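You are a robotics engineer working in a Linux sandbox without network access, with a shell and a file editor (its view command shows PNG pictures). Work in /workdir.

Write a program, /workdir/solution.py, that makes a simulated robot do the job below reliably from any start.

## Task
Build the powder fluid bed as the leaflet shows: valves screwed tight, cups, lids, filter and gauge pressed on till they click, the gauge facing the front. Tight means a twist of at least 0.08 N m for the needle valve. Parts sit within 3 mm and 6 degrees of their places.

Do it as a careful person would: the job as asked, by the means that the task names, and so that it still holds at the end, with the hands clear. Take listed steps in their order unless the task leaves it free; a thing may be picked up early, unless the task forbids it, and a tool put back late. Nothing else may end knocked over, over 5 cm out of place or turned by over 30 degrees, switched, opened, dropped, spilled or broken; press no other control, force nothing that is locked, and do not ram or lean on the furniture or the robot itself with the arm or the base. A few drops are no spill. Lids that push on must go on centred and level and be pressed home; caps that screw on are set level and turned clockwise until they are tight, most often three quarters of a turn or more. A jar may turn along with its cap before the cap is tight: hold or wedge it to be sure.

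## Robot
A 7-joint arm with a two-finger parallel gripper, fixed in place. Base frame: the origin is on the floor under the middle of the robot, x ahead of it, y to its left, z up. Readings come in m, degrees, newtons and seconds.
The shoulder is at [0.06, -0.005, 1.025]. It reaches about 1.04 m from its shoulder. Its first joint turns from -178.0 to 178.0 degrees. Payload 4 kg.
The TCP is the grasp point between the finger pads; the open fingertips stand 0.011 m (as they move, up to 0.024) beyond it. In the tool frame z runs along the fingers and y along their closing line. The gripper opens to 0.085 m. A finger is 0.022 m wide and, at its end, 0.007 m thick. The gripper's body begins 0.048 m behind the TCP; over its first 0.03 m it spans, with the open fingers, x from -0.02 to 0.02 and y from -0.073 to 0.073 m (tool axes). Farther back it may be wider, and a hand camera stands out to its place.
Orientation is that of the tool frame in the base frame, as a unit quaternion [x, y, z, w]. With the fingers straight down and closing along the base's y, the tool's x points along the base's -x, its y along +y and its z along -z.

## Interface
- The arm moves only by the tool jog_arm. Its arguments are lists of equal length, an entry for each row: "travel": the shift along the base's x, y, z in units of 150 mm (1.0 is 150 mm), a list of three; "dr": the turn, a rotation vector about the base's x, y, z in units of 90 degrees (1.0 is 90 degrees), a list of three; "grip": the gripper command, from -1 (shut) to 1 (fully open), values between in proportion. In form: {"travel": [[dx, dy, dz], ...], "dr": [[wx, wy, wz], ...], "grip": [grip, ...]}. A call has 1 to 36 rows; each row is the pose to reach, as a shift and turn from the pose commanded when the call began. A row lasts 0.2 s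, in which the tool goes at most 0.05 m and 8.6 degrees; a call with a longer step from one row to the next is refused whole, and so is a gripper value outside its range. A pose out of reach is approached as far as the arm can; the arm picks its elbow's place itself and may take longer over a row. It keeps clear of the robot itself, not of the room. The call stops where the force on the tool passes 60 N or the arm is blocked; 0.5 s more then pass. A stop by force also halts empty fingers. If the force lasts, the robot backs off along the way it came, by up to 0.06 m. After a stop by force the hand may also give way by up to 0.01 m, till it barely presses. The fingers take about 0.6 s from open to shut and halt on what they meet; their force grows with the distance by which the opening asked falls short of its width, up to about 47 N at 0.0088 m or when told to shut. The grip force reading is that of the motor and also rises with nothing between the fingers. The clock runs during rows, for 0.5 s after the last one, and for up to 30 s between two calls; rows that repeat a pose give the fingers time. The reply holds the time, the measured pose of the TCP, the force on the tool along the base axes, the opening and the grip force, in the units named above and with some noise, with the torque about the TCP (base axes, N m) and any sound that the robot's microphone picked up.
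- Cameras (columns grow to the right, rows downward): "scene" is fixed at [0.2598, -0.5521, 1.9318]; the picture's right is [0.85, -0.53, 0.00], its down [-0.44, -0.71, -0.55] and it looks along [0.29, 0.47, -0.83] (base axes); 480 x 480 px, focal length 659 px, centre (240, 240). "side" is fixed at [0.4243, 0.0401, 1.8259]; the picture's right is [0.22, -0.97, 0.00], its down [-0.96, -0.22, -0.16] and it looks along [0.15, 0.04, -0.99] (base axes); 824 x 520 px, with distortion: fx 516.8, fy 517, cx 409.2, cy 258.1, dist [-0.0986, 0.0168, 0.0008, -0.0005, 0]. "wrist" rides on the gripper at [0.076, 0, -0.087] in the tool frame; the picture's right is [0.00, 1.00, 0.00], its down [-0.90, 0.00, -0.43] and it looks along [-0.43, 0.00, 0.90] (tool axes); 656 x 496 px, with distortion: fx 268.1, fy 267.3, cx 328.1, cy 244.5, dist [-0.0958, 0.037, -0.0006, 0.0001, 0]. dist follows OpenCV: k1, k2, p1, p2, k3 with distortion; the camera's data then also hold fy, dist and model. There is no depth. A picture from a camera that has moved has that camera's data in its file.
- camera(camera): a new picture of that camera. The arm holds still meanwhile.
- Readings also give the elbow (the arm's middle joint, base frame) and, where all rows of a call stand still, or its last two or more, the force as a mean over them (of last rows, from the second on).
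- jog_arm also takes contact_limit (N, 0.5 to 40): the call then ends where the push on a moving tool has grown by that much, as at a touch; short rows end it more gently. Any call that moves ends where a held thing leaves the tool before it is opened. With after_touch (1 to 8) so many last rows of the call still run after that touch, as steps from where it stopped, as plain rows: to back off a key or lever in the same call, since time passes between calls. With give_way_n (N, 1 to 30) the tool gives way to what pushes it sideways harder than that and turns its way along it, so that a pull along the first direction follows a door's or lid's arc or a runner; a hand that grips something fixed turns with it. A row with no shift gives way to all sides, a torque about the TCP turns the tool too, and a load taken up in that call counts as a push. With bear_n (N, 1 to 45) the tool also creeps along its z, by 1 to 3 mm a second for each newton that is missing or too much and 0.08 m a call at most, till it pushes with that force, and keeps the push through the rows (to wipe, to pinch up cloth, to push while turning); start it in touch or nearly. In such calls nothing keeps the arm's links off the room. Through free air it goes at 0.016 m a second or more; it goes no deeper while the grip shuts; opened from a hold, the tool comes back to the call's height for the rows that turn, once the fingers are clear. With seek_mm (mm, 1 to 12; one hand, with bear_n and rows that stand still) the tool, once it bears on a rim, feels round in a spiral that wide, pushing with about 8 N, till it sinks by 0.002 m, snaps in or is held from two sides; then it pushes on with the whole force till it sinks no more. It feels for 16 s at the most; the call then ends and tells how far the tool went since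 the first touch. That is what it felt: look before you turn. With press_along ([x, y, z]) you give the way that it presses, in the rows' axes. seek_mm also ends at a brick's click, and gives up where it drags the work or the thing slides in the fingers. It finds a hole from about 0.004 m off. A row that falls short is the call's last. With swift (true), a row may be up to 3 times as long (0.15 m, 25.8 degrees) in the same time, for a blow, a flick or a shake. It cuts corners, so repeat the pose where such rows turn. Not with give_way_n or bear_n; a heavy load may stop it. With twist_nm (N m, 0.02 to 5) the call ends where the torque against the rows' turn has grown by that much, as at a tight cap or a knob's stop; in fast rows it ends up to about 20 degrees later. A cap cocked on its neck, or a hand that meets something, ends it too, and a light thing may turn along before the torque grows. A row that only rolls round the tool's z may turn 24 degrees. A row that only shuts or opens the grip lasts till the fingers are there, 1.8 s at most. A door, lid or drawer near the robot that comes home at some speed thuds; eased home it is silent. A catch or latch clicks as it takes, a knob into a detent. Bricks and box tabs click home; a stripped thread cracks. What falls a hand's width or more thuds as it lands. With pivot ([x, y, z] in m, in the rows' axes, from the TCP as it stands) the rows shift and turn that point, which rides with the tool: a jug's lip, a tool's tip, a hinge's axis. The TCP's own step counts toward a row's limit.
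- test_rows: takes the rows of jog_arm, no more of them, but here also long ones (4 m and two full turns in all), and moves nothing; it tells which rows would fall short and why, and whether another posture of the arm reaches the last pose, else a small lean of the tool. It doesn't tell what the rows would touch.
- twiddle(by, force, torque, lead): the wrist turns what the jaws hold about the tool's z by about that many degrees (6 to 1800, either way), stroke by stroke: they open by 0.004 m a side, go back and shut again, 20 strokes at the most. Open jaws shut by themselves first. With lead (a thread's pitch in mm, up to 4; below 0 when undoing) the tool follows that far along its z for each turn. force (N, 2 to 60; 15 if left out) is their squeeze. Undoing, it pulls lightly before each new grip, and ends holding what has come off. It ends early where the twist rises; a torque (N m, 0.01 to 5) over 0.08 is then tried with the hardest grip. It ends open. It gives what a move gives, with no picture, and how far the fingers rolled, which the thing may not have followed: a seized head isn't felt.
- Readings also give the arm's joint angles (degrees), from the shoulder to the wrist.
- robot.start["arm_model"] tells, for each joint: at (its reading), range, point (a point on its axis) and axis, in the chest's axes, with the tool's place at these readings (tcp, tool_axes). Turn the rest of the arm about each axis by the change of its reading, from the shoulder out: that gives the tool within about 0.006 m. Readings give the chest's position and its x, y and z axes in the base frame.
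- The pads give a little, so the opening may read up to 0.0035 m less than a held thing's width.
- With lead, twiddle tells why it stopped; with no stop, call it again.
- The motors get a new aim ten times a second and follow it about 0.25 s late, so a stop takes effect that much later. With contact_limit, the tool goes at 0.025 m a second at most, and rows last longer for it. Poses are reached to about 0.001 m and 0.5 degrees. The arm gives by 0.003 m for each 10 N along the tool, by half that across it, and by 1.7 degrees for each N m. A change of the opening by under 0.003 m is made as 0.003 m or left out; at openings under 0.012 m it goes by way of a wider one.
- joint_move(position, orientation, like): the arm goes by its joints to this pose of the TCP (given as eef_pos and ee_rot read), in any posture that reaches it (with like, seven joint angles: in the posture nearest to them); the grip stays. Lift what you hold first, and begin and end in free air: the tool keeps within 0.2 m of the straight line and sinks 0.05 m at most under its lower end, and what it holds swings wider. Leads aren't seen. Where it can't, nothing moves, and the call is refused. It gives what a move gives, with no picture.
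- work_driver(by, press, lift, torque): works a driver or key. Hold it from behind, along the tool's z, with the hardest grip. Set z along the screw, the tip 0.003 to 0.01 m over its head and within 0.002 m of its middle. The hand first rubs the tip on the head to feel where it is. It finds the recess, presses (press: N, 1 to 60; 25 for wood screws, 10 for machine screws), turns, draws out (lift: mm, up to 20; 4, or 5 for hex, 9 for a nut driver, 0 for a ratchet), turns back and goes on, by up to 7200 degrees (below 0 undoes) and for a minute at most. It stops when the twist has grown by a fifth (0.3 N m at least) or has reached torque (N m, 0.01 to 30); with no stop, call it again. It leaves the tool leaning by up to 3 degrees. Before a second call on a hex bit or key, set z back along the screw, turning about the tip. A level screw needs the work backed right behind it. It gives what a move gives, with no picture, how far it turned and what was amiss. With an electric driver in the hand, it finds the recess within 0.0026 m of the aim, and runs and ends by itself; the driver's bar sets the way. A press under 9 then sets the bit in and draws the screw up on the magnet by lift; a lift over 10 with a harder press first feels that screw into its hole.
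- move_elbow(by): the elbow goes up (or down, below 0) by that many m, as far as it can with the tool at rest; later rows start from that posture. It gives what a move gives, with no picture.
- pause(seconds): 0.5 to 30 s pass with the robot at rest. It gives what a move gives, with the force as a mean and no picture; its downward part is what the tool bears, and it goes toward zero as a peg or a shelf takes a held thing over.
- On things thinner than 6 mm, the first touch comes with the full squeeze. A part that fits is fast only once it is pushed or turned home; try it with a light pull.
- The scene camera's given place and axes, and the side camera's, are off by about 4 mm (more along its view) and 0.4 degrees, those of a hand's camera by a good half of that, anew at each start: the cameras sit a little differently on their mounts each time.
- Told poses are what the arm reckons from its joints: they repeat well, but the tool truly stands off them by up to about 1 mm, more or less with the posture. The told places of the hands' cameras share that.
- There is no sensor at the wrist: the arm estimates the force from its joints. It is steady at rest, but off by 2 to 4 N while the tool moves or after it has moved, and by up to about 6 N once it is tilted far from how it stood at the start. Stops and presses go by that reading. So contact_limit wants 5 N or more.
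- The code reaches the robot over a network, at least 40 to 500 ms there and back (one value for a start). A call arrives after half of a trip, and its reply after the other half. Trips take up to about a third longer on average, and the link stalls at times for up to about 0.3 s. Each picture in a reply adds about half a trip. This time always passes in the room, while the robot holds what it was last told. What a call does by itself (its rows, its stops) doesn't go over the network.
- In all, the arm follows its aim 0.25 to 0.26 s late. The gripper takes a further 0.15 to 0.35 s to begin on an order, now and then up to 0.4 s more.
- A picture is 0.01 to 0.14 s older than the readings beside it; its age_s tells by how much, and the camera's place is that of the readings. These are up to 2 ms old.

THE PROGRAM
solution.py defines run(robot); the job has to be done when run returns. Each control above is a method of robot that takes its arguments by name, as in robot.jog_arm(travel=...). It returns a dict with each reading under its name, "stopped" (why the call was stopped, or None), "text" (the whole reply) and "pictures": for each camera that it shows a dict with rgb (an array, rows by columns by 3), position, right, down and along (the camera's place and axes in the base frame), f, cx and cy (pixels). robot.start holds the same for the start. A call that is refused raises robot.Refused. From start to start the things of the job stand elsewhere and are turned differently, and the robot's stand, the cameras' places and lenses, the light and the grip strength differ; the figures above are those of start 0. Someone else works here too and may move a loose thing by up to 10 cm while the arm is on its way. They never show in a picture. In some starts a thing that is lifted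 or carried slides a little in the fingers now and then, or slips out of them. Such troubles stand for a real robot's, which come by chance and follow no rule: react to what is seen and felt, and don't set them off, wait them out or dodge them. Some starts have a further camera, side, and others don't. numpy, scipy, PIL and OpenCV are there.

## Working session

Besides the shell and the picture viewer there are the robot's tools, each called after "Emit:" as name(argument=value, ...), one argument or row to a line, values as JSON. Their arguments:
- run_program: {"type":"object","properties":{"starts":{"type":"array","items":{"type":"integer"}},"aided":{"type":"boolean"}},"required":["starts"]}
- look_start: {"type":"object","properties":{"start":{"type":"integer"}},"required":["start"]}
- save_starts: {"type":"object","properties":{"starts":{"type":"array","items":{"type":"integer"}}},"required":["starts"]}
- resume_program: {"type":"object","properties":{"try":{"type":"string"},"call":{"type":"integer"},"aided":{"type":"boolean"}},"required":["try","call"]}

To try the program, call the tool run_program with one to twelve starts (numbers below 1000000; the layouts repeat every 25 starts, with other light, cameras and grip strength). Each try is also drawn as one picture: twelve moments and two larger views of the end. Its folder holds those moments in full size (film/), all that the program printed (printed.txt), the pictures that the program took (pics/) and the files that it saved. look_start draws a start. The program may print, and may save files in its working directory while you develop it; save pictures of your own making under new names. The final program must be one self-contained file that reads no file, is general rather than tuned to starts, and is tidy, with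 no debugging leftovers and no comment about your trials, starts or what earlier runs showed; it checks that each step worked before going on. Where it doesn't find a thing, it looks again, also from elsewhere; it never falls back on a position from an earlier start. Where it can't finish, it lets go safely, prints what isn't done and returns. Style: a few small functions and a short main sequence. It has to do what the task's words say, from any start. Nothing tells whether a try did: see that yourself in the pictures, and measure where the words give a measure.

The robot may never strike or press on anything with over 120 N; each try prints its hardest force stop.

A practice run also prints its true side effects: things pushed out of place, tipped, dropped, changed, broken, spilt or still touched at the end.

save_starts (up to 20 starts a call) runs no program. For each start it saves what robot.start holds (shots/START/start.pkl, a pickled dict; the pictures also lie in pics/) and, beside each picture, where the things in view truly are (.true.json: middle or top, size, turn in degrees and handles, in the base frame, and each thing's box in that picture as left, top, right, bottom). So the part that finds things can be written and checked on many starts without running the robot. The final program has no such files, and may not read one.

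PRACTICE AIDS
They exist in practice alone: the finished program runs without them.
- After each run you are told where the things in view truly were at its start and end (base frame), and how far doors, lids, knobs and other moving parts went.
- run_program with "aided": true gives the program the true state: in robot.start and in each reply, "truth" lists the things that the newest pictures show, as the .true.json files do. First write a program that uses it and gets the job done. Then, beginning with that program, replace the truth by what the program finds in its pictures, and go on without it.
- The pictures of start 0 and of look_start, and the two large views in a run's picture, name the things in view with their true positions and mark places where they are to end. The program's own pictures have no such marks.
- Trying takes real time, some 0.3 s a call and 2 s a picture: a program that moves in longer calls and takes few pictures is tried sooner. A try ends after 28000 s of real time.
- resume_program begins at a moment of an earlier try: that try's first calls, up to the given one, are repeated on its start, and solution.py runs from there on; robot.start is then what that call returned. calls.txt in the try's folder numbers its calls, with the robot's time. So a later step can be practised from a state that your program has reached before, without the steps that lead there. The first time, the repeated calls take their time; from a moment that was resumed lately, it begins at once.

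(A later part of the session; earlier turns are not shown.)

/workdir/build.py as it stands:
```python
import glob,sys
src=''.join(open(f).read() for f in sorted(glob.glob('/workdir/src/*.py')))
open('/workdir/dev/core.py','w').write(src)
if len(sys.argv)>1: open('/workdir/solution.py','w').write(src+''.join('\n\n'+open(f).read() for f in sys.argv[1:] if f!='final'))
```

```bash
cd /workdir; cat src/j_act.py; cat dev/hook.py dev/hook2.py dev/hook_drop.py
```

```text
# ---------------------------------------------------------------- handling parts

FULL_PUSH = 45
GRIP_PUSH = {"cup": FULL_PUSH, "lid": 22, "filter": 22, "gauge": 22}  # newtons to push with while holding a part
PRESS_SPOTS = {"lid": (11.6, 25), "filter": (55, 12), "gauge": (64.7, 0)}  # height and opening in mm
VALVE_GAP, THREAD = 4 * MM, 1080  # a valve is screwed in by so many m and degrees


def sits_at(part, goal):
    """Whether a part is in its seat, though perhaps not yet screwed or pressed home."""
    if part.frame is None or goal.host.frame is None:
        return False
    off = inverse(goal.frame) @ part.frame
    height, facing = off[2, 3] - VALVE_GAP * (part.kind == "valve"), angle(off[:3, 0], X) * (part.kind == "gauge")
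    errors = dist(off[:2, 3]) / (2.2 * MM), height / (3.5 * MM), angle(off[:3, 2], Z) / 7, facing / 4
    return max(errors) < (3 if part.clicked else 1)


def take(scene, move):
    """Goes to the part, looking on the way, and grips it. Fails if something has moved meanwhile."""
    arm, part, grasp = scene.arm, move.part, move.turn @ move.hold.grasp
    scene.rise()
    arm.grip(move.opening)
    scene.travel(scene.raised(backed(part.frame @ grasp)))
    if not scene.look(part):
        return False
    scene.go(backed(part.frame @ grasp))
    if not scene.look(part):
        return False
    tool = part.frame @ grasp
    scene.go(backed(tool))
    arm.feel((tool - arm.aim)[:3, 3])
    if dist(arm.tool[:3, 3], tool[:3, 3]) > 4 * MM:
        scene.lose(part)
        raise Mishap(f"the fingers met something on the way to the {part.name}")
    arm.grip(0)
    if abs(arm.width - move.hold.width + 1.5 * MM) > 4 * MM:
        arm.grip(move.opening)
        scene.lose(part)
        raise Mishap(f"the fingers did not get the {part.name}")
    measured = shifted(tool, (arm.tool[:3, 3] - tool[:3, 3]) @ tool[:3, 2] * tool[:3, 2])
    scene.held, part.views, arm.heard_click = part, (), False
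    scene.hold = Hold(inverse(part.frame @ move.turn) @ measured, arm.width)
    return True


def hover(scene, goal):
    """Carries the held part to just over its goal; gives the tool's pose at the goal and the opening to let go."""
    part, gap = scene.held, (ENTRY[scene.held.kind] * bool(goal.host) + 5) * MM * Z
    for _ in range(4):
        if goal.host and goal.host.frame is None:
            scene.find()
        if goal.host and goal.host.frame is None:
            break
        cost, turn, opening = Site(scene, part, goal, [scene.hold]).best(0)
        if np.isinf(cost):
            break

        def aim():
            return goal.frame @ turn @ scene.hold.grasp

        scene.travel(scene.raised(shifted(aim(), gap)))
        if scene.look(goal.host):
            scene.go(shifted(aim(), gap + 25 * MM * Z))
            scene.arm.feel(-22 * MM * Z)
            if scene.look(goal.host):
                scene.go(shifted(aim(), gap))
                return aim(), opening
    raise Mishap(f"there is no way to set the {part.name} down there")


def lower(scene, goal, tool):
    """Lowers the held part until it touches, feels for the way in where it lands on the rim of its seat, and pushes
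    where it has to click. Tells whether it went in."""
    arm, kind = scene.arm, scene.held.kind
    arm.feel((tool - arm.aim)[:3, 3] - 2.5 * MM * Z)
    if not goal.host or kind == "disc":
        return True
    stuck = tool[2, 3] + 4 * MM + VALVE_GAP * (kind == "valve")
    if arm.tool[2, 3] > stuck and not arm.heard_click:
        arm.bear_down(8)
    if arm.tool[2, 3] > stuck and not arm.heard_click:
        arm.bear_down(12, seek_mm=4)
    if arm.tool[2, 3] < stuck and goal.host is scene.base and kind in GRIP_PUSH:
        arm.push(GRIP_PUSH[kind] if angle(tool[:3, 2], -Z) < 25 else 10)
    return arm.heard_click or stuck - 9 * MM < arm.tool[2, 3] < stuck and dist((arm.tool - tool)[:2, 3]) < 6 * MM


def let_go(scene, opening):
    arm, part = scene.arm, scene.held
    part.frame = arm.tool @ inverse(scene.hold.grasp)
    arm.grip(opening)
    scene.held = None
    arm.shift(-APPROACH * arm.tool[:3, 2], step=7 * MM)


def inspect(scene, part, goal):
    """Looks from above whether a part sits in its seat."""
    scene.travel(scene.raised(vantage(apply(goal.frame, part.shape.middle), 0.06, 0)))
    scene.look(scene.base, part)
    return sits_at(part, goal)


def leave(scene, goal, opening):
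    """Lets go of the held part at its goal and looks how it sits, in case of doubt also from above."""
    part, on_base = scene.held, goal.host is scene.base
    part.clicked = scene.arm.heard_click
    let_go(scene, opening)
    if goal.host:
        gap = VALVE_GAP if part.kind == "valve" else MM * (not part.clicked)
        part.frame = shifted(goal.frame, gap * Z * on_base)
    scene.look(part)
    if on_base and scene.base.frame is not None and not sits_at(part, goal):
        inspect(scene, part, goal)


def put(scene, goal):
    """Lifts the held part and sets it down at its goal."""
    for _ in range(3):
        scene.arm.shift(20 * MM * Z, step=5 * MM)
        tool, opening = hover(scene, goal)
        if lower(scene, goal, tool):
            return leave(scene, goal, opening)
    raise Mishap(f"the {scene.held.name} does not go in")


def touch(scene, part, spot, opening):
    """Sets the fingertips on a spot at the top of a part. Fails if something has moved meanwhile."""
    tips = [pitched(np.eye(4), pitch, opening, 0) @ pose(11 * MM * X * np.sign(pitch)) for pitch in PITCHES[15:32]]
    tips = np.array([spin(Z, turn) @ tip for turn in range(0, 360, 15) for tip in tips])
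    around = Surroundings(scene.others(part), part)
    costs = around.awkwardness(spot.frame @ tips, hover=0.89) + angle(tips[:, :3, 2], -Z) / 15
    tip = next((tips[k] for k in np.argsort(costs)
                if np.isfinite(costs[k]) and around.clearance(spot.frame @ tips[k], opening) > 3 * MM), None)
    if tip is None:
        scene.lose(part)
        raise Mishap(f"the hand cannot get at the {part.name}")
    scene.rise()
    scene.arm.grip(opening)
    scene.travel(shifted(spot.frame @ tip, 25 * MM * Z))
    if not scene.look(spot.host):
        return False
    scene.go(shifted(spot.frame @ tip, 8 * MM * Z))
    scene.arm.heard_click = False
    scene.arm.feel(-12 * MM * Z)
    return True


def lift_off(arm):
    arm.opening += 3 * MM
    arm.shift(APPROACH * Z, step=7 * MM)


def push_home(scene, cup, goal):
    """Grips a seated cup from above and pushes it down until it clicks."""
    holds = [hold for hold in holds_of(cup.name) if angle(hold.grasp[:3, 2], -Z) < 40]
    site = Site(scene, cup, Goal(None, cup.frame), holds)
    move = transfer(cup, site, site)
    if not move.part:
        raise Mishap(f"the hand cannot get at the {cup.name}")
    if take(scene, move):
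        scene.arm.push(FULL_PUSH)
        leave(scene, goal, move.opening)
    return cup.clicked and sits_at(cup, goal)


def press_home(scene, part, goal):
    """Presses on a part from above with the fingertips until it clicks."""
    arm, (height, opening) = scene.arm, np.array(PRESS_SPOTS[part.kind]) * MM
    if touch(scene, part, Goal(goal.host, goal.seat @ pose(height * Z)), opening):
        arm.push(FULL_PUSH)
        if not arm.heard_click:
            arm.shift(-3 * MM * Z, step=0.5 * MM)
        part.clicked = arm.heard_click
        lift_off(arm)
    return part.clicked


def drag(scene, part):
    """Draws a part that cannot be gripped a little way into the open, with the fingertips on its top."""
    skin, others = part.skin, scene.others(part)
    upper, top = skin[skin[:, 2] > part.middle[2] - 3 * MM][::5], skin[skin[:, 2] > skin[:, 2].max() - MM]

    def merit(way):
        room = min(other.distance(upper + share * way).min() for other in others for share in (0.4, 0.8))
        return min(room, 8 * MM) - 0.1 * dist(part.middle + way, [0.62, 0, TABLE])

    way = max((apply(spin(Z, turn), 22 * MM * X) for turn in range(0, 360, 15)), key=merit)
    spot = top[dist(top, top.mean(0) - way / 5).argmin()] - way / 5
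    if touch(scene, part, Goal(None, pose(spot)), 0):
        scene.arm.shift(way, step=2 * MM, bear_n=6, press_along=[0, 0, -1])
        lift_off(scene.arm)
        scene.lose(part)


def stroke_for(scene, valve, goal, opening):
    """A hold on the valve, in the seat's frame, from which the hand can turn it far, and by how many degrees."""
    around, best = Surroundings(scene.others(valve), valve), (0, None, 0)
    turns = np.array([spin(Z, -turn) for turn in range(0, 360, 10)])
    for pitch in sorted(np.arange(-37.5, 38, 7.5), key=abs):
        grasps = turns @ pitched(up(27), pitch, 25 * MM, 5 * MM)
        costs = around.awkwardness(goal.frame @ grasps, hover=0)
        fine = [cost < 2 and around.clearance(tool, opening) > 3 * MM for cost, tool in zip(costs, goal.frame @ grasps)]
        for first in range(len(fine)):
            degrees = 10 * min((fine[first:] + fine[:first] + [False]).index(False) - 1, 28)
            best = max(best, (degrees - 2 * abs(pitch), grasps[first], degrees), key=lambda entry: entry[0])
        if best[2] > 160:
            break
    if best[1] is None:
        raise Mishap("the hand cannot turn the valve")
    return best[1:]


def screw_tight(scene, valve, goal):
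    """Turns a valve clockwise, stroke by stroke, through all of its thread and until it resists stroke after stroke."""
    arm, opening, sink = scene.arm, 37 * MM, VALVE_GAP / THREAD
    grasp, sweep = stroke_for(scene, valve, goal, opening)
    total, swept, refusals = 0, 0, 0

    def aim(degrees, lift=0):
        return goal.frame @ pose(Z * (lift + max(VALVE_GAP - sink * total, 0))) @ spin(Z, -degrees) @ grasp

    scene.rise()
    arm.grip(opening)
    scene.travel(aim(0, APPROACH))
    if not scene.look(scene.base):
        return False
    scene.go(aim(0, APPROACH))
    if not arm.feel(-APPROACH * Z):
        raise Mishap("the fingers met something on the way to the valve")
    while refusals < (3 if total > THREAD + 45 else 10) and total < THREAD + 360:
        back = np.arange(swept, 0, -7) if sweep - swept < 40 else ()
        swept = 0 if len(back) else swept
        scene.go(*map(aim, back), aim(swept))
        arm.grip(0)
        if arm.width < 20 * MM:
            raise Mishap("the fingers did not get the valve")
        loose = THREAD - 45 - total
        before, (step, most, twist) = arm.tool, (8, loose, 0.45) if loose > 20 else (4, 144, 0.2)
        degrees = np.arange(step, min(sweep - swept, most) + 1, step)
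        free = arm.jog(np.outer(degrees, -sink * Z), np.outer(degrees, -Z), twist_nm=twist,
                       pivot=((goal.frame - arm.tool)[:3, 3] * [1, 1, 0]).tolist())
        arm.grip(opening)
        turned_by = (20 - rotation_between(before, arm.tool)[2]) % 360 - 20
        total, swept = total + turned_by, swept + turned_by
        refusals = 0 if free else 1 + refusals * (turned_by < 35)
    arm.shift(APPROACH * Z, step=7 * MM)
    valve.frame, valve.views = goal.frame, ()
    return True


def set_aside(scene):
    """Sets the held part down on a free spot, the same way up."""
    part = scene.held
    frame = scene.arm.tool @ inverse(scene.hold.grasp)
    goals = [Goal(None, resting(part, spin(Z, heading) @ frame, spot, spot[2]))
             for spot in free_spots(scene, part) for heading in range(0, 360, 45)]
    if goals:
        put(scene, min(goals, key=lambda goal: Site(scene, part, goal, [scene.hold]).best(0)[0]))


def recover(scene):
    """After a mishap: sets down what is still held, and takes the hand up and clear."""
    arm = scene.arm
    arm.shift(20 * MM * (Z if scene.held else -arm.tool[:3, 2]), step=5 * MM)
    if scene.held and arm.width > 3 * MM:
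        scene.hold = replace(scene.hold, width=arm.width)
        with suppress(Exception):
            set_aside(scene)
    if scene.held and arm.width > 3 * MM:
        arm.feel((TABLE - arm.tool[2, 3]) * Z)
    if part := scene.held:
        let_go(scene, min(scene.hold.width + 12 * MM, FULL_OPENING))
        scene.lose(part)
    scene.doubt_discs()
    scene.home()
import pickle as _pk, copy as _cp, time as _tm
class Spy:
    def __init__(s,r): s.__dict__['r']=r; s.__dict__['n']=0; s.__dict__['calls']=0; s.__dict__['last']=r.start; s.__dict__['log']=open('log.txt','w')
    def say(s,*a): print(*a,file=s.log,flush=True)
    def __getattr__(s,k):
        f=getattr(s.r,k)
        if k in('start','Refused'): return f
        def g(**kw):
            r=f(**kw); s.calls+=1
            if k=='camera':
                _S['truth']=r.get('truth'); q=_cp.deepcopy(r); q['last']={a:b for a,b in s.last.items() if a not in('pictures','truth')}; p=q['pictures'][kw['camera']]; p['rgb']=cv2.imencode('.png',p['rgb'])[1]
                _pk.dump(q,open(f'p{s.n:03d}.pkl','wb')); s.say(f'#{s.calls} pic {s.n}'); s.n+=1
            elif 'eef_pos' in r:
                s.last=r; known=('time','eef_pos','ee_rot','contact_force','wrist_torque','width','gripper_force','joint angles','elbow','chest','joints allow','mean force')
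                o={a:b for a,b in kw.items() if a not in('travel','dr','grip','press_along','position','orientation','like','pivot')}
                s.say(f"#{s.calls} {k[:5]}{len(kw.get('grip',[]))} t{r['time']:.0f} p{np.round(np.array(r['eef_pos'])*1000,1).tolist()} F{r['contact_force']} Tz{r['wrist_torque'][2]} w{r['width']*1000:.1f} j{np.round(r['joint angles']).astype(int).tolist()}".replace(', ',','),o or '',[l[:70] for l in r['text'].splitlines() if not l.startswith(known)] or '')
            return r
        return g
_TN={'valve':'needle valve','disc':'porous disc','cup':'powder cup','lid':'cup lid','filter':'air filter','gauge':'air gauge','base':'fluid bed base','leaflet':'fluid bed leaflet','rack board':'valve and lid board','cup board':'cup and disc board'}
_S={}
def _say(*a): _S['spy'].say(*a)
def _err(t):
    c=[u for u in _S.get('truth') or [] if u['name']==_TN.get(t.name,_TN.get(t.kind))]
    if not c or t.frame is None: return ''
    u=min(c,key=lambda u:dist(u['centre'],t.middle)); m=t.middle if t.kind!='base' else apply(t.frame,[0,0,.025])
    return f"err{((m-u['centre'])*1000).round(1).tolist()} tilt {angle(t.frame[:3,2],Z):.0f}/{u['tilt']}"
def _d(t): return f"{t.name} {(t.middle*1000).round(1).tolist()}" if t.frame is not None else t.name+' NONE'
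def _wrap(owner,name,after=None,before=None):
    f=owner[name] if isinstance(owner,dict) else getattr(owner,name)
    def g(*a,**k):
        t=_tm.process_time(); b=before(*a,**k) if before else None; r=f(*a,**k); _S[name]=_S.get(name,0)+_tm.process_time()-t
        if after: after(r,_tm.process_time()-t,b,*a,**k)
        return r
    owner.__setitem__(name,g) if isinstance(owner,dict) else setattr(owner,name,g)
def _dump(s):
    _pk.dump(dict(mount=s.mount,cast=s.cast,things=[(t.name,t.frame) for t in s.things],held=s.held and s.held.name,hold=s.hold and (s.hold.grasp,s.hold.width),seats=[(p.name,q) for p,q in s.mounted],calls=_S['spy'].calls),open(f"s{_S['spy'].n-1:03d}.pkl",'wb'))
_G=globals(); _agr=agreement
def agreement(*a): _S['agr']=r=_agr(*a); return r
def _tr(r,dt,b,s,t,v):
    a=np.round(_S['agr'],2).tolist() if _S['agr'] else None
    if a and a[2]>=(.6 if t.small else .4) and (r>.0025 or a[0]<(.65 if t.small else .5) or a[1]<.4): _say(f'   track {b} moved {r*1000:.1f} agr {a}',_err(t))
_wrap(Scene,'track',_tr,lambda s,t,v:(_S.__setitem__('agr',None),_d(t))[1])
_wrap(Scene,'look',lambda r,dt,b,s,*F:(_say(f'  look {r} {dt:.1f}s',*(x for f in F if f for x in (_d(f),_err(f)))),_dump(s)))
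_wrap(Scene,'measure_hold',lambda r,dt,b,s,v:_say('  hold',s.held.name,'shift(tool)',((inverse(s.hold.grasp)-inverse(b))@np.r_[s.held.shape.middle,1]*1000)[:3].round(1).tolist(),'rot',rotation_between(inverse(b),inverse(s.hold.grasp)).round(1).tolist(),np.round(_agr(s.held,[v],()),2).tolist(),_err(s.held)),lambda s,v:s.hold.grasp)
def _se(r,dt,b,s,v,tb,ar=None):
    _say(f'SEARCH {dt:.0f}s',ar is not None and (ar*1000).round().tolist(),'doubt',[_d(t) for t in r[:2]])
    for t in b: _say('   ',_d(t),np.round(_agr(t,t.views,s.others(t)),2).tolist() if t.frame is not None else '',_err(t))
    _dump(s)
_wrap(Scene,'identify',_se,lambda s,*a:s.missing())
_wrap(Scene,'attach',lambda r,dt,b,s,p,seat:_say('ATTACH',p.name))
_wrap(_G,'next_move',lambda m,dt,b,s,p:_say(f'PLAN {dt:.1f}s cost {m.cost:.1f}',*((_d(m.part),f'pitch {angle(m.hold.grasp[:3,2],-Z):.0f} w{m.hold.width*1000:.0f} open {m.opening*1000:.0f} holdcost {m.hold.cost:.1f} ->',m.goal.host and m.goal.host.name,(m.goal.frame[:3,3]*1000).round().tolist(),f'tilt {angle(m.goal.frame[:3,2],Z):.0f}') if m.part else ())))
_wrap(_G,'lower',lambda r,dt,b,s,g,t:_say(f'LOWER {s.held.name} {r} gap {((s.arm.tool-t)[:3,3]*1000).round(1).tolist()} lean {angle(t[:3,2],-Z):.0f} roll {roll_of(t):.0f}'))
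_wrap(_G,'stroke_for',lambda r,dt,b,*a:_say(f'STROKE {dt:.1f}s pitch {angle(r[0][:3,2],-Z):.0f} sweep {r[1]}'))
for _n in('take','push_home','press_home','screw_tight','drag','inspect'): _wrap(_G,_n,lambda r,dt,b,*a,_n=_n:_say(_n.upper(),r))
_wrap(_G,'recover',None,lambda s:_say('RECOVER',repr(__import__('sys').exc_info()[1]),'' if isinstance(__import__('sys').exc_info()[1],Mishap) else __import__('traceback').format_exc()))
_wrap(_G,'sits_at',lambda r,dt,b,p,g:p.frame is not None and g.host.frame is not None and dist(p.frame[:3,3],g.frame[:3,3])<.02 and _say('SITS',r,p.name,((inverse(g.frame)@p.frame)[:3,3]*1000).round(1).tolist(),f'{angle(p.frame[:3,2],Z):.0f}'))
_run=run
def run(robot):
    _S['spy']=spy=Spy(robot)
    try: _run(spy)
    finally: _say('CPU',round(_tm.process_time()),{k:round(v) for k,v in _S.items() if isinstance(v,float)},'rss',__import__('resource').getrusage(0).ru_maxrss>>10); print('cpu',round(_tm.process_time()),'calls',spy.calls,'t',spy.last['time'])
_rng=[None]; _follow=Arm.follow; _init=Scene.__init__
def _i(s,arm): _init(s,arm); _S['scene']=s; _rng[0]=np.random.default_rng(int(__import__('os').getcwd().split('start')[-1])+7)
Scene.__init__=_i
def _f(a,tools):
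    s=_S['scene']; kind=s.held and s.held.kind; n=_S.setdefault('dropped',[])
    if s.held and n.count(kind)<2 and _rng[0].random()<(len(tools)+3)/(75 if kind in('valve','disc','cup') else 50):
        n.append(kind); k=int(_rng[0].integers(1,len(tools)+1))
        if k>20: _follow(a,tools[:k-20]); tools=tools[k-20:]; k=20
        rows=(tools+[tools[-1]]*4)[:k+3]; g=float(np.clip(2*(a.width+.009)/FULL_OPENING-1,-1,1)); k0=max(k-1,0)
        a.note(a.robot.jog_arm(travel=[((r-a.aim)[:3,3]/.15).tolist() for r in rows],dr=[(rotation_between(a.aim,r)/90).tolist() for r in rows],grip=[-1.]*k0+[g]*(len(rows)-k0)))
        a.grip(0); _say('TESTDROP',s.held.name,(a.tool[:3,3]*1000).round()); return False
    return _follow(a,tools)
Arm.follow=_f
PATIENCE=12
```

```bash
cd /workdir; cp -r src dev/src_024; python3 build.py dev/hook.py dev/hook2.py; df -h /workdir | tail -1
```

```text
/dev/vda        252G  6.2G   75G   8% /
```

Emit:
run_program(
  starts=[255,224,257,253,209,238],
  aided=true,
)

```text
start 255: the program ran to its end; ended at 3731 s after 1573 calls; force stops 0; side effects: none; picture: runs/027_start255/film.png
truly, at the start (base frame, m): fluid bed base middle [0.568, -0.08, 0.765], turned -35.0 degrees; porous disc middle [0.471, 0.288, 0.763], turned 13.0 degrees; porous disc middle [0.485, 0.224, 0.763], turned 13.0 degrees; porous disc middle [0.5, 0.159, 0.763], turned 13.0 degrees; powder cup middle [0.631, 0.195, 0.788], turned -77.0 degrees; cup lid middle [0.565, -0.368, 0.765], turned -101.0 degrees; needle valve middle [0.508, -0.295, 0.772], turned -101.0 degrees; powder cup middle [0.605, 0.312, 0.788], turned -77.0 degrees; cup lid middle [0.552, -0.432, 0.765], turned -101.0 degrees; needle valve middle [0.497, -0.354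, 0.772], turned -101.0 degrees; powder cup middle [0.538, 0.263, 0.777], turned 115.0 degrees; cup lid middle [0.578, -0.303, 0.765], turned -101.0 degrees; needle valve middle [0.485, -0.413, 0.772], turned -101.0 degrees; air gauge middle [0.633, -0.427, 0.787], turned -101.0 degrees; air filter middle [0.651, -0.339, 0.788], turned -101.0 degrees; valve and lid board middle [0.563, -0.367, 0.753], turned -101.0 degrees
truly, at the end (base frame, m): fluid bed base middle [0.568, -0.081, 0.765], turned -35.0 degrees; porous disc middle [0.61, -0.074, 0.791], turned -15.0 degrees; porous disc middle [0.54, -0.025, 0.791], turned -14.0 degrees; porous disc middle [0.679, -0.124, 0.791], turned -6.0 degrees; powder cup middle [0.631, 0.195, 0.788], turned -77.0 degrees; cup lid middle [0.565, -0.368, 0.765], turned -101.0 degrees; needle valve middle [0.569, -0.131, 0.783], turned -89.0 degrees; powder cup middle [0.605, 0.312, 0.788], turned -77.0 degrees; cup lid middle [0.552, -0.432, 0.765], turned -101.0 degrees; needle valve middle [0.638, -0.18, 0.783], turned -74.0 degrees; powder cup middle [0.542, 0.265, 0.777], turned 33.0 degrees; cup lid middle [0.578, -0.303, 0.765], turned -101.0 degrees; needle valve middle [0.5, -0.082, 0.783], turned -56.0 degrees; air gauge middle [0.633, -0.427, 0.787], turned -101.0 degrees; air filter middle [0.651, -0.339, 0.788], turned -101.0 degrees; cup and disc board middle [0.552, 0.239, 0.749], turned -77.0 degrees
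Trying again: not found: disc.
Trying again: not found: disc, disc, disc.
Trying again: not found: disc, disc, disc.
Trying again: not found: disc, disc.
Trying again: not found: disc, disc.
Trying again: the hand cannot get at the disc.
Trying again: not found: disc.
Not done: disc, disc, disc, purple cup, orange cup, green cup, purple lid, orange lid, green lid, filter, gauge
cpu 880 calls 1573 t 3730.7

start 224: the program ran to its end; ended at 1366 s after 579 calls; force stops 0; side effects: none; picture: runs/027_start224/film.png
truly, at the start (base frame, m): fluid bed base middle [0.673, 0.015, 0.765], turned -159.0 degrees; porous disc middle [0.647, 0.387, 0.763], turned -13.0 degrees; porous disc middle [0.632, 0.323, 0.763], turned -13.0 degrees; porous disc middle [0.617, 0.258, 0.763], turned -13.0 degrees; powder cup middle [0.761, 0.208, 0.777], turned -175.0 degrees; cup lid middle [0.676, -0.314, 0.765], turned -91.0 degrees; needle valve middle [0.608, -0.252, 0.772], turned -91.0 degrees; powder cup middle [0.778, 0.35, 0.788], turned -103.0 degrees; cup lid middle [0.674, -0.38, 0.765], turned -91.0 degrees; needle valve middle [0.606, -0.312, 0.772], turned -91.0 degrees; powder cup middle [0.706, 0.305, 0.788], turned -103.0 degrees; cup lid middle [0.684, -0.229, 0.765], turned -180.0 degrees; needle valve middle [0.605, -0.372, 0.772], turned -91.0 degrees; air gauge middle [0.753, -0.361, 0.787], turned -91.0 degrees; air filter middle [0.755, -0.271, 0.788], turned -91.0 degrees
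truly, at the end (base frame, m): fluid bed base middle [0.673, 0.015, 0.765], turned -159.0 degrees; porous disc middle [0.577, -0.054, 0.791], turned -49.0 degrees; porous disc middle [0.656, -0.023, 0.791], turned -49.0 degrees; porous disc middle [0.735, 0.007, 0.791], turned -25.0 degrees; powder cup middle [0.735, 0.008, 0.81], turned 119.0 degrees; cup lid middle [0.735, 0.008, 0.853], turned -68.0 degrees; needle valve middle [0.709, 0.073, 0.783], turned -82.0 degrees; powder cup middle [0.656, -0.023, 0.81], turned -146.0 degrees; cup lid middle [0.656, -0.023, 0.853], turned -62.0 degrees; needle valve middle [0.63, 0.042, 0.783], turned -67.0 degrees; powder cup middle [0.577, -0.055, 0.81], turned -129.0 degrees; cup lid middle [0.577, -0.055, 0.853], turned -174.0 degrees; needle valve middle [0.551, 0.011, 0.783], turned -65.0 degrees; air gauge middle [0.805, 0.03, 0.799], turned -158.0 degrees; air filter middle [0.779, 0.095, 0.8], turned -58.0 degrees
The fluid bed is built.
cpu 174 calls 579 t 1366.0

start 257: the program ran to its end; ended at 1422 s after 629 calls; force stops 0; side effects: none; picture: runs/027_start257/film.png
truly, at the start (base frame, m): fluid bed base middle [0.709, 0.054, 0.765], turned -87.0 degrees; porous disc middle [0.623, 0.422, 0.763], turned 0.0 degrees; porous disc middle [0.624, 0.356, 0.763], turned 0.0 degrees; porous disc middle [0.624, 0.29, 0.763], turned 0.0 degrees; powder cup middle [0.771, 0.31, 0.777], turned -95.0 degrees; cup lid middle [0.657, -0.267, 0.765], turned -89.0 degrees; needle valve middle [0.586, -0.209, 0.772], turned -89.0 degrees; powder cup middle [0.76, 0.417, 0.788], turned -90.0 degrees; cup lid middle [0.658, -0.333, 0.765], turned -89.0 degrees; needle valve middle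 [0.587, -0.269, 0.772], turned -89.0 degrees; powder cup middle [0.7, 0.357, 0.788], turned -90.0 degrees; cup lid middle [0.649, -0.183, 0.765], turned -21.0 degrees; needle valve middle [0.588, -0.329, 0.772], turned -89.0 degrees; air gauge middle [0.735, -0.311, 0.787], turned -89.0 degrees; air filter middle [0.734, -0.221, 0.788], turned -89.0 degrees; valve and lid board middle [0.655, -0.268, 0.753], turned -89.0 degrees
truly, at the end (base frame, m): fluid bed base middle [0.71, 0.054, 0.765], turned -87.0 degrees; porous disc middle [0.747, -0.059, 0.791], turned 34.0 degrees; porous disc middle [0.741, 0.027, 0.791], turned 9.0 degrees; porous disc middle [0.737, 0.112, 0.791], turned -34.0 degrees; powder cup middle [0.737, 0.111, 0.81], turned -94.0 degrees; cup lid middle [0.737, 0.111, 0.853], turned -69.0 degrees; needle valve middle [0.672, 0.022, 0.783], turned -70.0 degrees; powder cup middle [0.742, 0.026, 0.81], turned -121.0 degrees; cup lid middle [0.742, 0.026, 0.853], turned -62.0 degrees; needle valve middle [0.667, 0.107, 0.783], turned -51.0 degrees; powder cup middle [0.747, -0.059, 0.81], turned -135.0 degrees; cup lid middle [0.747, -0.059, 0.853], turned -13.0 degrees; needle valve middle [0.677, -0.063, 0.783], turned -63.0 degrees; air gauge middle [0.737, 0.184, 0.799], turned -88.0 degrees; air filter middle [0.667, 0.18, 0.8], turned -55.0 degrees; valve and lid board middle [0.654, -0.267, 0.753], turned -89.0 degrees
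Trying again: the arm was stopped on its way.
The fluid bed is built.
cpu 201 calls 629 t 1421.5

start 253: the program ran to its end; ended at 1286 s after 657 calls; force stops 1, the hardest at 60 N; side effects: none; picture: runs/027_start253/film.png
truly, at the start (base frame, m): fluid bed base middle [0.678, 0.074, 0.765], turned 149.0 degrees; porous disc middle [0.571, 0.412, 0.763], turned 11.0 degrees; porous disc middle [0.583, 0.348, 0.763], turned 11.0 degrees; porous disc middle [0.596, 0.283, 0.763], turned 11.0 degrees; powder cup middle [0.742, 0.333, 0.777], turned 92.0 degrees; cup lid middle [0.649, -0.279, 0.765], turned -95.0 degrees; needle valve middle [0.584, -0.213, 0.772], turned -95.0 degrees; powder cup middle [0.729, 0.414, 0.777], turned -53.0 degrees; cup lid middle [0.642, -0.345, 0.765], turned -95.0 degrees; needle valve middle [0.579, -0.272, 0.772], turned -95.0 degrees; powder cup middle [0.658, 0.362, 0.788], turned -79.0 degrees; cup lid middle [0.655, -0.213, 0.765], turned -95.0 degrees; needle valve middle [0.573, -0.332, 0.772], turned -95.0 degrees; air gauge middle [0.722, -0.331, 0.787], turned -95.0 degrees; air filter middle [0.73, -0.241, 0.788], turned -95.0 degrees; valve and lid board middle [0.647, -0.279, 0.753], turned -95.0 degrees
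truly, at the end (base frame, m): fluid bed base middle [0.678, 0.073, 0.765], turned 148.0 degrees; porous disc middle [0.565, 0.108, 0.791], turned -30.0 degrees; porous disc middle [0.637, 0.063, 0.791], turned -22.0 degrees; porous disc middle [0.709, 0.019, 0.791], turned -2.0 degrees; powder cup middle [0.709, 0.019, 0.81], turned 112.0 degrees; cup lid middle [0.709, 0.019, 0.853], turned -75.0 degrees; needle valve middle [0.746, 0.079, 0.783], turned -65.0 degrees; powder cup middle [0.637, 0.063, 0.81], turned -101.0 degrees; cup lid middle [0.637, 0.063, 0.853], turned -52.0 degrees; needle valve middle [0.673, 0.123, 0.783], turned -48.0 degrees; powder cup middle [0.564, 0.108, 0.81], turned -93.0 degrees; cup lid middle [0.564, 0.108, 0.853], turned -52.0 degrees; needle valve middle [0.601, 0.168, 0.783], turned -59.0 degrees; air gauge middle [0.769, -0.024, 0.799], turned 148.0 degrees; air filter middle [0.805, 0.036, 0.8], turned -85.0 degrees; valve and lid board middle [0.647, -0.278, 0.753], turned -95.0 degrees
The fluid bed is built.
cpu 190 calls 657 t 1286.1

start 209: the program ran to its end; ended at 1244 s after 625 calls; force stops 0; side effects: none; picture: runs/027_start209/film.png
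truly, at the start (base frame, m): fluid bed base middle [0.717, 0.058, 0.765], turned -5.0 degrees; porous disc middle [0.623, 0.445, 0.763], turned 12.0 degrees; porous disc middle [0.636, 0.38, 0.763], turned 12.0 degrees; porous disc middle [0.65, 0.316, 0.763], turned 12.0 degrees; powder cup middle [0.782, 0.349, 0.788], turned -78.0 degrees; cup lid middle [0.7, -0.177, 0.765], turned -83.0 degrees; needle valve middle [0.623, -0.126, 0.772], turned -83.0 degrees; powder cup middle [0.757, 0.467, 0.788], turned -78.0 degrees; cup lid middle [0.708, -0.243, 0.765], turned -83.0 degrees; needle valve middle [0.63, -0.186, 0.772], turned -83.0 degrees; powder cup middle [0.711, 0.396, 0.788], turned -78.0 degrees; cup lid middle [0.692, -0.112, 0.765], turned -83.0 degrees; needle valve middle [0.638, -0.245, 0.772], turned -83.0 degrees; air gauge middle [0.783, -0.212, 0.787], turned -83.0 degrees; air filter middle [0.743, -0.111, 0.766], turned -178.0 degrees; valve and lid board middle [0.698, -0.177, 0.753], turned -83.0 degrees
truly, at the end (base frame, m): fluid bed base middle [0.717, 0.058, 0.765], turned -5.0 degrees; porous disc middle [0.834, 0.078, 0.791], turned -11.0 degrees; porous disc middle [0.75, 0.084, 0.791], turned -8.0 degrees; porous disc middle [0.666, 0.092, 0.791], turned -15.0 degrees; powder cup middle [0.665, 0.092, 0.81], turned -98.0 degrees; cup lid middle [0.665, 0.092, 0.853], turned -63.0 degrees; needle valve middle [0.659, 0.022, 0.783], turned -79.0 degrees; powder cup middle [0.75, 0.085, 0.81], turned -99.0 degrees; cup lid middle [0.75, 0.085, 0.853], turned -46.0 degrees; needle valve middle [0.744, 0.015, 0.783], turned -77.0 degrees; powder cup middle [0.834, 0.078, 0.81], turned -117.0 degrees; cup lid middle [0.834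, 0.078, 0.853], turned -77.0 degrees; needle valve middle [0.828, 0.008, 0.783], turned -64.0 degrees; air gauge middle [0.593, 0.103, 0.799], turned -4.0 degrees; air filter middle [0.587, 0.034, 0.8], turned -113.0 degrees; valve and lid board middle [0.698, -0.177, 0.753], turned -83.0 degrees
The fluid bed is built.
cpu 168 calls 625 t 1244.0

start 238: the program ran to its end; ended at 1234 s after 599 calls; force stops 1, the hardest at 60 N; side effects: none; picture: runs/027_start238/film.png
truly, at the start (base frame, m): fluid bed base middle [0.678, 0.004, 0.765], turned 10.0 degrees; porous disc middle [0.644, 0.38, 0.763], turned -23.0 degrees; porous disc middle [0.618, 0.319, 0.763], turned -23.0 degrees; porous disc middle [0.592, 0.258, 0.763], turned -23.0 degrees; powder cup middle [0.72, 0.211, 0.788], turned -113.0 degrees; cup lid middle [0.665, -0.333, 0.765], turned -105.0 degrees; needle valve middle [0.612, -0.258, 0.772], turned -105.0 degrees; powder cup middle [0.766, 0.321, 0.788], turned -113.0 degrees; cup lid middle [0.648, -0.397, 0.765], turned -105.0 degrees; needle valve middle [0.597, -0.316, 0.772], turned -105.0 degrees; powder cup middle [0.688, 0.29, 0.788], turned -113.0 degrees; cup lid middle [0.682, -0.27, 0.765], turned -105.0 degrees; needle valve middle [0.629, -0.509, 0.753], turned -21.0 degrees; air gauge middle [0.729, -0.397, 0.787], turned -105.0 degrees; air filter middle [0.752, -0.31, 0.788], turned -105.0 degrees; valve and lid board middle [0.663, -0.333, 0.753], turned -105.0 degrees
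truly, at the end (base frame, m): fluid bed base middle [0.678, 0.005, 0.765], turned 10.0 degrees; porous disc middle [0.785, 0.054, 0.791], turned -47.0 degrees; porous disc middle [0.701, 0.039, 0.791], turned -22.0 degrees; porous disc middle [0.619, 0.024, 0.791], turned -62.0 degrees; powder cup middle [0.618, 0.025, 0.81], turned -104.0 degrees; cup lid middle [0.618, 0.025, 0.853], turned -71.0 degrees; needle valve middle [0.714, -0.029, 0.783], turned -89.0 degrees; powder cup middle [0.702, 0.039, 0.81], turned -123.0 degrees; cup lid middle [0.702, 0.039, 0.853], turned -50.0 degrees; needle valve middle [0.63, -0.044, 0.783], turned -84.0 degrees; powder cup middle [0.786, 0.054, 0.81], turned -120.0 degrees; cup lid middle [0.786, 0.054, 0.853], turned -69.0 degrees; needle valve middle [0.798, -0.015, 0.783], turned -80.0 degrees; air gauge middle [0.545, 0.017, 0.799], turned 10.0 degrees; air filter middle [0.558, -0.052, 0.8], turned -83.0 degrees
The fluid bed is built.
cpu 173 calls 599 t 1233.8
```

```bash
cd /workdir; python3 dev/dig.py 027 | cut -c1-220 | head -150
```

```text
== 027_start209
572 PLAN 2.5s cost 14.5 filter [744.0,-111.4,766.0] pitch 90 w67 open 83 holdcost 5.2 -> None [724.0,-116.0,766.0] tilt 90
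== 027_start224
28 disc NONE
28 orange lid NONE
34 SEARCH 14s [674.0,-381.0,764.0] doubt []
34 disc NONE
41 SEARCH 2s [616.0,257.0,772.0] doubt []
373 look True 0.5s disc [577.1,-55.7,794.2] err[0.1,-1.7,3.2] tilt 0/0
546 PLAN 0.9s cost 11.5 gauge [751.9,-362.3,786.8] pitch 52 w39 open 55 holdcost 4.2 -> base [804.0,29.0,767.0] tilt 0
== 027_start238
204 PLAN 1.4s cost 13.0 valve [627.6,-509.3,753.9] pitch 90 w25 open 41 holdcost 2.9 -> None [687.0,-155.0,753.0] tilt 90
241 hold valve shift(tool) [0.2,-0.3,0.8] rot [0.1,0.5,-0.2] [0.96,0.9,0.92] err[-0.1,-3.6,-0.2] tilt 1/1
246 look True 0.4s valve [800.1,-19.3,786.9] err[2.1,-5.3,-0.1] tilt 0/0
246 SITS False valve [1.8,-4.1,3.6] 0
361 track green cup [687.2,288.6,788.6] moved inf agr [0.2,0.05,1.0]
367 SEARCH 1s False doubt ['green cup [674.7,261.3,787.8]','green cup [674.7,261.3,787.7]']
367 green cup NONE
374 SEARCH 4s [675.0,261.0,788.0] doubt []
583 hold gauge shift(tool) [-0.9,-0.2,0.7] rot [-0.1,1.0,0.1] [0.74,1.0,0.98] err[1.4,-1.8,-3.1] tilt 1/0
== 027_start253
379 PLAN 1.6s cost 11.0 purple cup [738.1,334.4,777.1] pitch 97 w49 open 65 holdcost 3.3 -> None [565.0,1.0,765.0] tilt 90
413 track leaflet [943.2,-0.8,873.0] moved 8.0 agr [0.87,0.7,0.45] err[-29.4,2.5,-0.0] tilt 65/0
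435 PLAN 1.0s cost 11.6 orange cup [726.3,412.8,777.5] pitch 90 w49 open 65 holdcost 2.9 -> None [721.0,-95.0,765.0] tilt 90
467 hold orange cup shift(tool) [-4.8,-0.2,-1.2] rot [-0.7,1.1,0.4] [0.51,0.68,0.97] err[1.5,-6.5,1.7] tilt 1/1
 #474 j10 p[639.5,48.9,835.2] F[-0.5,-2.3,-1.2]  w48.3  {'bear_n': 12,'seek_mm': 4} ['the tool went since the first touch: [-0.0017,-0.0023,-0.014]','stopped in row 10: it sank and bears agai
566 hold filter shift(tool) [-4.9,-0.5,6.1] rot [-0.2,-1.2,-0.0] [0.66,0.86,0.92] err[-4.1,0.5,-7.6] tilt 1/2
569 hold filter shift(tool) [0.2,-0.0,-0.4] rot [0.3,0.1,0.1] [0.66,0.85,0.92] err[-3.6,1.1,-7.5] tilt 0/2
575 look True 0.4s filter [809.2,34.9,804.4] err[-2.8,-0.1,-7.6] tilt 0/0
575 SITS False filter [-3.7,0.1,4.2] 0
577 SITS False filter [-5.3,-1.4,11.5] 0
589 hold filter shift(tool) [-3.2,-0.3,3.4] rot [0.2,-2.4,0.1] [0.63,0.87,0.94] err[-1.3,0.3,-5.7] tilt 2/1
592 hold filter shift(tool) [0.8,-0.4,0.3] rot [0.5,4.8,0.2] [0.77,0.86,0.95] err[-0.7,0.6,-5.4] tilt 5/2
606 PLAN 0.6s cost 10.9 gauge [722.5,-329.7,787.3] pitch 23 w39 open 55 holdcost 2.9 -> rack board [731.0,-240.0,755.0] tilt 0
== 027_start255
315 track disc [542.2,-24.4,794.0] moved inf agr [0.93,0.2,1.0]
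315 look False 0.6s base [568.2,-80.0,770.4] err[0.2,1.0,0.4] tilt 0/0 disc NONE
321 SEARCH 3s False doubt ['disc [540.3,-24.1,791.5]','disc [540.3,-24.1,791.5]']
321 disc NONE
328 SEARCH 2s [540.0,-24.0,791.0] doubt []
330 track disc [540.5,-24.2,790.8] moved inf agr [0.92,0.15,1.0]
330 look False 0.5s base [568.2,-80.1,770.5] err[0.2,0.9,0.5] tilt 0/0 disc NONE
336 SEARCH 2s False doubt ['disc [483.0,-338.5,767.7]']
336 disc NONE
343 SEARCH 4s [483.0,-338.0,768.0] doubt []
343 disc NONE
364 SEARCH 11s False doubt ['disc [540.3,-24.2,794.2]','disc [540.4,-24.4,789.2]']
364 disc NONE
370 SEARCH 1s [540.0,-24.0,794.0] doubt []
416 track disc [680.7,-123.0,793.9] moved inf agr [0.93,0.07,1.0]
416 look False 0.6s base [568.4,-80.0,770.2] err[0.4,1.0,0.2] tilt 0/0 disc NONE
422 SEARCH 5s False doubt ['disc [521.4,-406.4,763.4]']
422 disc NONE
429 SEARCH 6s [521.0,-406.0,763.0] doubt []
429 disc NONE
450 SEARCH 10s False doubt ['disc [628.9,-469.5,762.0]']
450 disc NONE
457 SEARCH 9s [629.0,-470.0,762.0] doubt []
457 disc NONE
478 SEARCH 10s False doubt ['disc [590.3,-459.9,758.2]','disc [486.3,-368.6,781.0]']
478 disc NONE
485 SEARCH 6s [590.0,-460.0,758.0] doubt []
485 disc NONE
492 SEARCH 6s [486.0,-369.0,781.0] doubt []
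492 disc NONE
492 RECOVER Mishap('not found: disc')
515 SEARCH 11s False doubt ['disc [550.6,-266.3,756.1]']
515 disc NONE
522 SEARCH 7s [551.0,-266.0,756.0] doubt []
522 disc NONE
543 SEARCH 13s False doubt ['disc [679.3,-122.7,790.3]','disc [488.0,-265.5,754.5]']
543 disc NONE
549 SEARCH 2s [679.0,-123.0,790.0] doubt []
549 disc NONE
556 SEARCH 8s [488.0,-266.0,754.0] doubt []
556 disc NONE
558 track disc [541.0,-23.6,791.1] moved inf agr [0.92,0.12,1.0]
558 track disc [610.2,-72.9,791.1] moved inf agr [0.85,0.1,1.0]
558 look False 0.6s base [568.1,-80.1,770.3] err[0.1,0.9,0.3] tilt 0/0 disc NONE
564 SEARCH 2s False doubt []
564 disc NONE
584 SEARCH 13s False doubt ['disc [635.9,-367.2,792.0]','disc [659.1,-310.9,776.3]']
584 disc NONE
591 SEARCH 9s [636.0,-367.0,792.0] doubt []
591 disc NONE
598 SEARCH 8s [659.0,-311.0,776.0] doubt []
598 disc NONE
619 SEARCH 9s False doubt ['disc [548.8,-266.3,758.3]']
619 disc NONE
626 SEARCH 8s [549.0,-266.0,758.0] doubt []
626 disc NONE
626 RECOVER Mishap('not found: disc,disc,disc')
649 SEARCH 11s False doubt ['disc [663.2,-305.2,768.1]','disc [645.7,-386.7,772.9]']
649 disc NONE
656 SEARCH 5s [663.0,-305.0,768.0] doubt []
656 disc NONE
663 SEARCH 4s [646.0,-387.0,773.0] doubt []
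663 disc NONE
684 SEARCH 10s False doubt ['disc [535.8,-439.9,831.7]','disc [534.7,-439.6,833.4]']
684 disc NONE
691 SEARCH 5s [536.0,-440.0,832.0] doubt []
691 disc NONE
698 SEARCH 8s [655.0,-407.0,759.0] doubt []
698 disc NONE
698 RECOVER Mishap('not found: disc,disc,disc')
722 SEARCH 11s False doubt ['disc [490.4,-255.0,759.3]','disc [629.0,-461.7,764.6]']
722 disc NONE
728 SEARCH 9s [490.0,-255.0,759.0] doubt []
728 disc NONE
735 SEARCH 4s [629.0,-462.0,765.0] doubt []
735 disc NONE
756 SEARCH 13s False doubt ['disc [594.7,-461.3,760.9]','disc [637.0,-366.6,789.2]']
756 disc NONE
763 SEARCH 10s [595.0,-461.0,761.0] doubt []
763 disc NONE
770 SEARCH 8s [637.0,-367.0,789.0] doubt []
770 disc NONE
777 SEARCH 7s [543.0,-275.0,758.0] doubt []
777 disc NONE
784 SEARCH 3s [540.0,-24.0,791.0] doubt []
784 disc NONE
806 SEARCH 12s False doubt ['disc [575.3,-457.5,764.7]','disc [619.8,-287.3,763.9]']
806 disc NONE
813 SEARCH 6s [575.0,-458.0,765.0] doubt []
813 disc NONE
820 SEARCH 4s [620.0,-287.0,764.0] doubt []
820 disc NONE
841 SEARCH 8s False doubt ['disc [610.6,-72.5,791.1]','disc [610.5,-72.6,791.0]']
841 disc NONE
847 SEARCH 1s [611.0,-73.0,791.0] doubt []
847 disc NONE
847 RECOVER Mishap('not found: disc,disc')
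870 SEARCH 8s False doubt ['disc [545.3,-268.7,752.3]','disc [654.7,-377.4,765.6]']
870 disc NONE
877 SEARCH 6s [545.0,-269.0,752.0] doubt ['disc [546.6,-268.3,756.6]']
877 disc NONE
884 SEARCH 4s [655.0,-377.0,766.0] doubt []
884 disc NONE
905 SEARCH 10s False doubt []
905 disc NONE
928 SEARCH 10s False doubt ['disc [610.6,-73.1,790.6]','disc [610.6,-73.1,790.6]']
928 disc NONE
934 SEARCH 2s [611.0,-73.0,791.0] doubt []
934 disc NONE
941 SEARCH 4s [648.0,-452.0,757.0] doubt []
941 disc NONE
948 SEARCH 5s [637.0,-367.0,790.0] doubt []
948 disc NONE
955 SEARCH 6s [583.0,-459.0,762.0] doubt []
955 disc NONE
```

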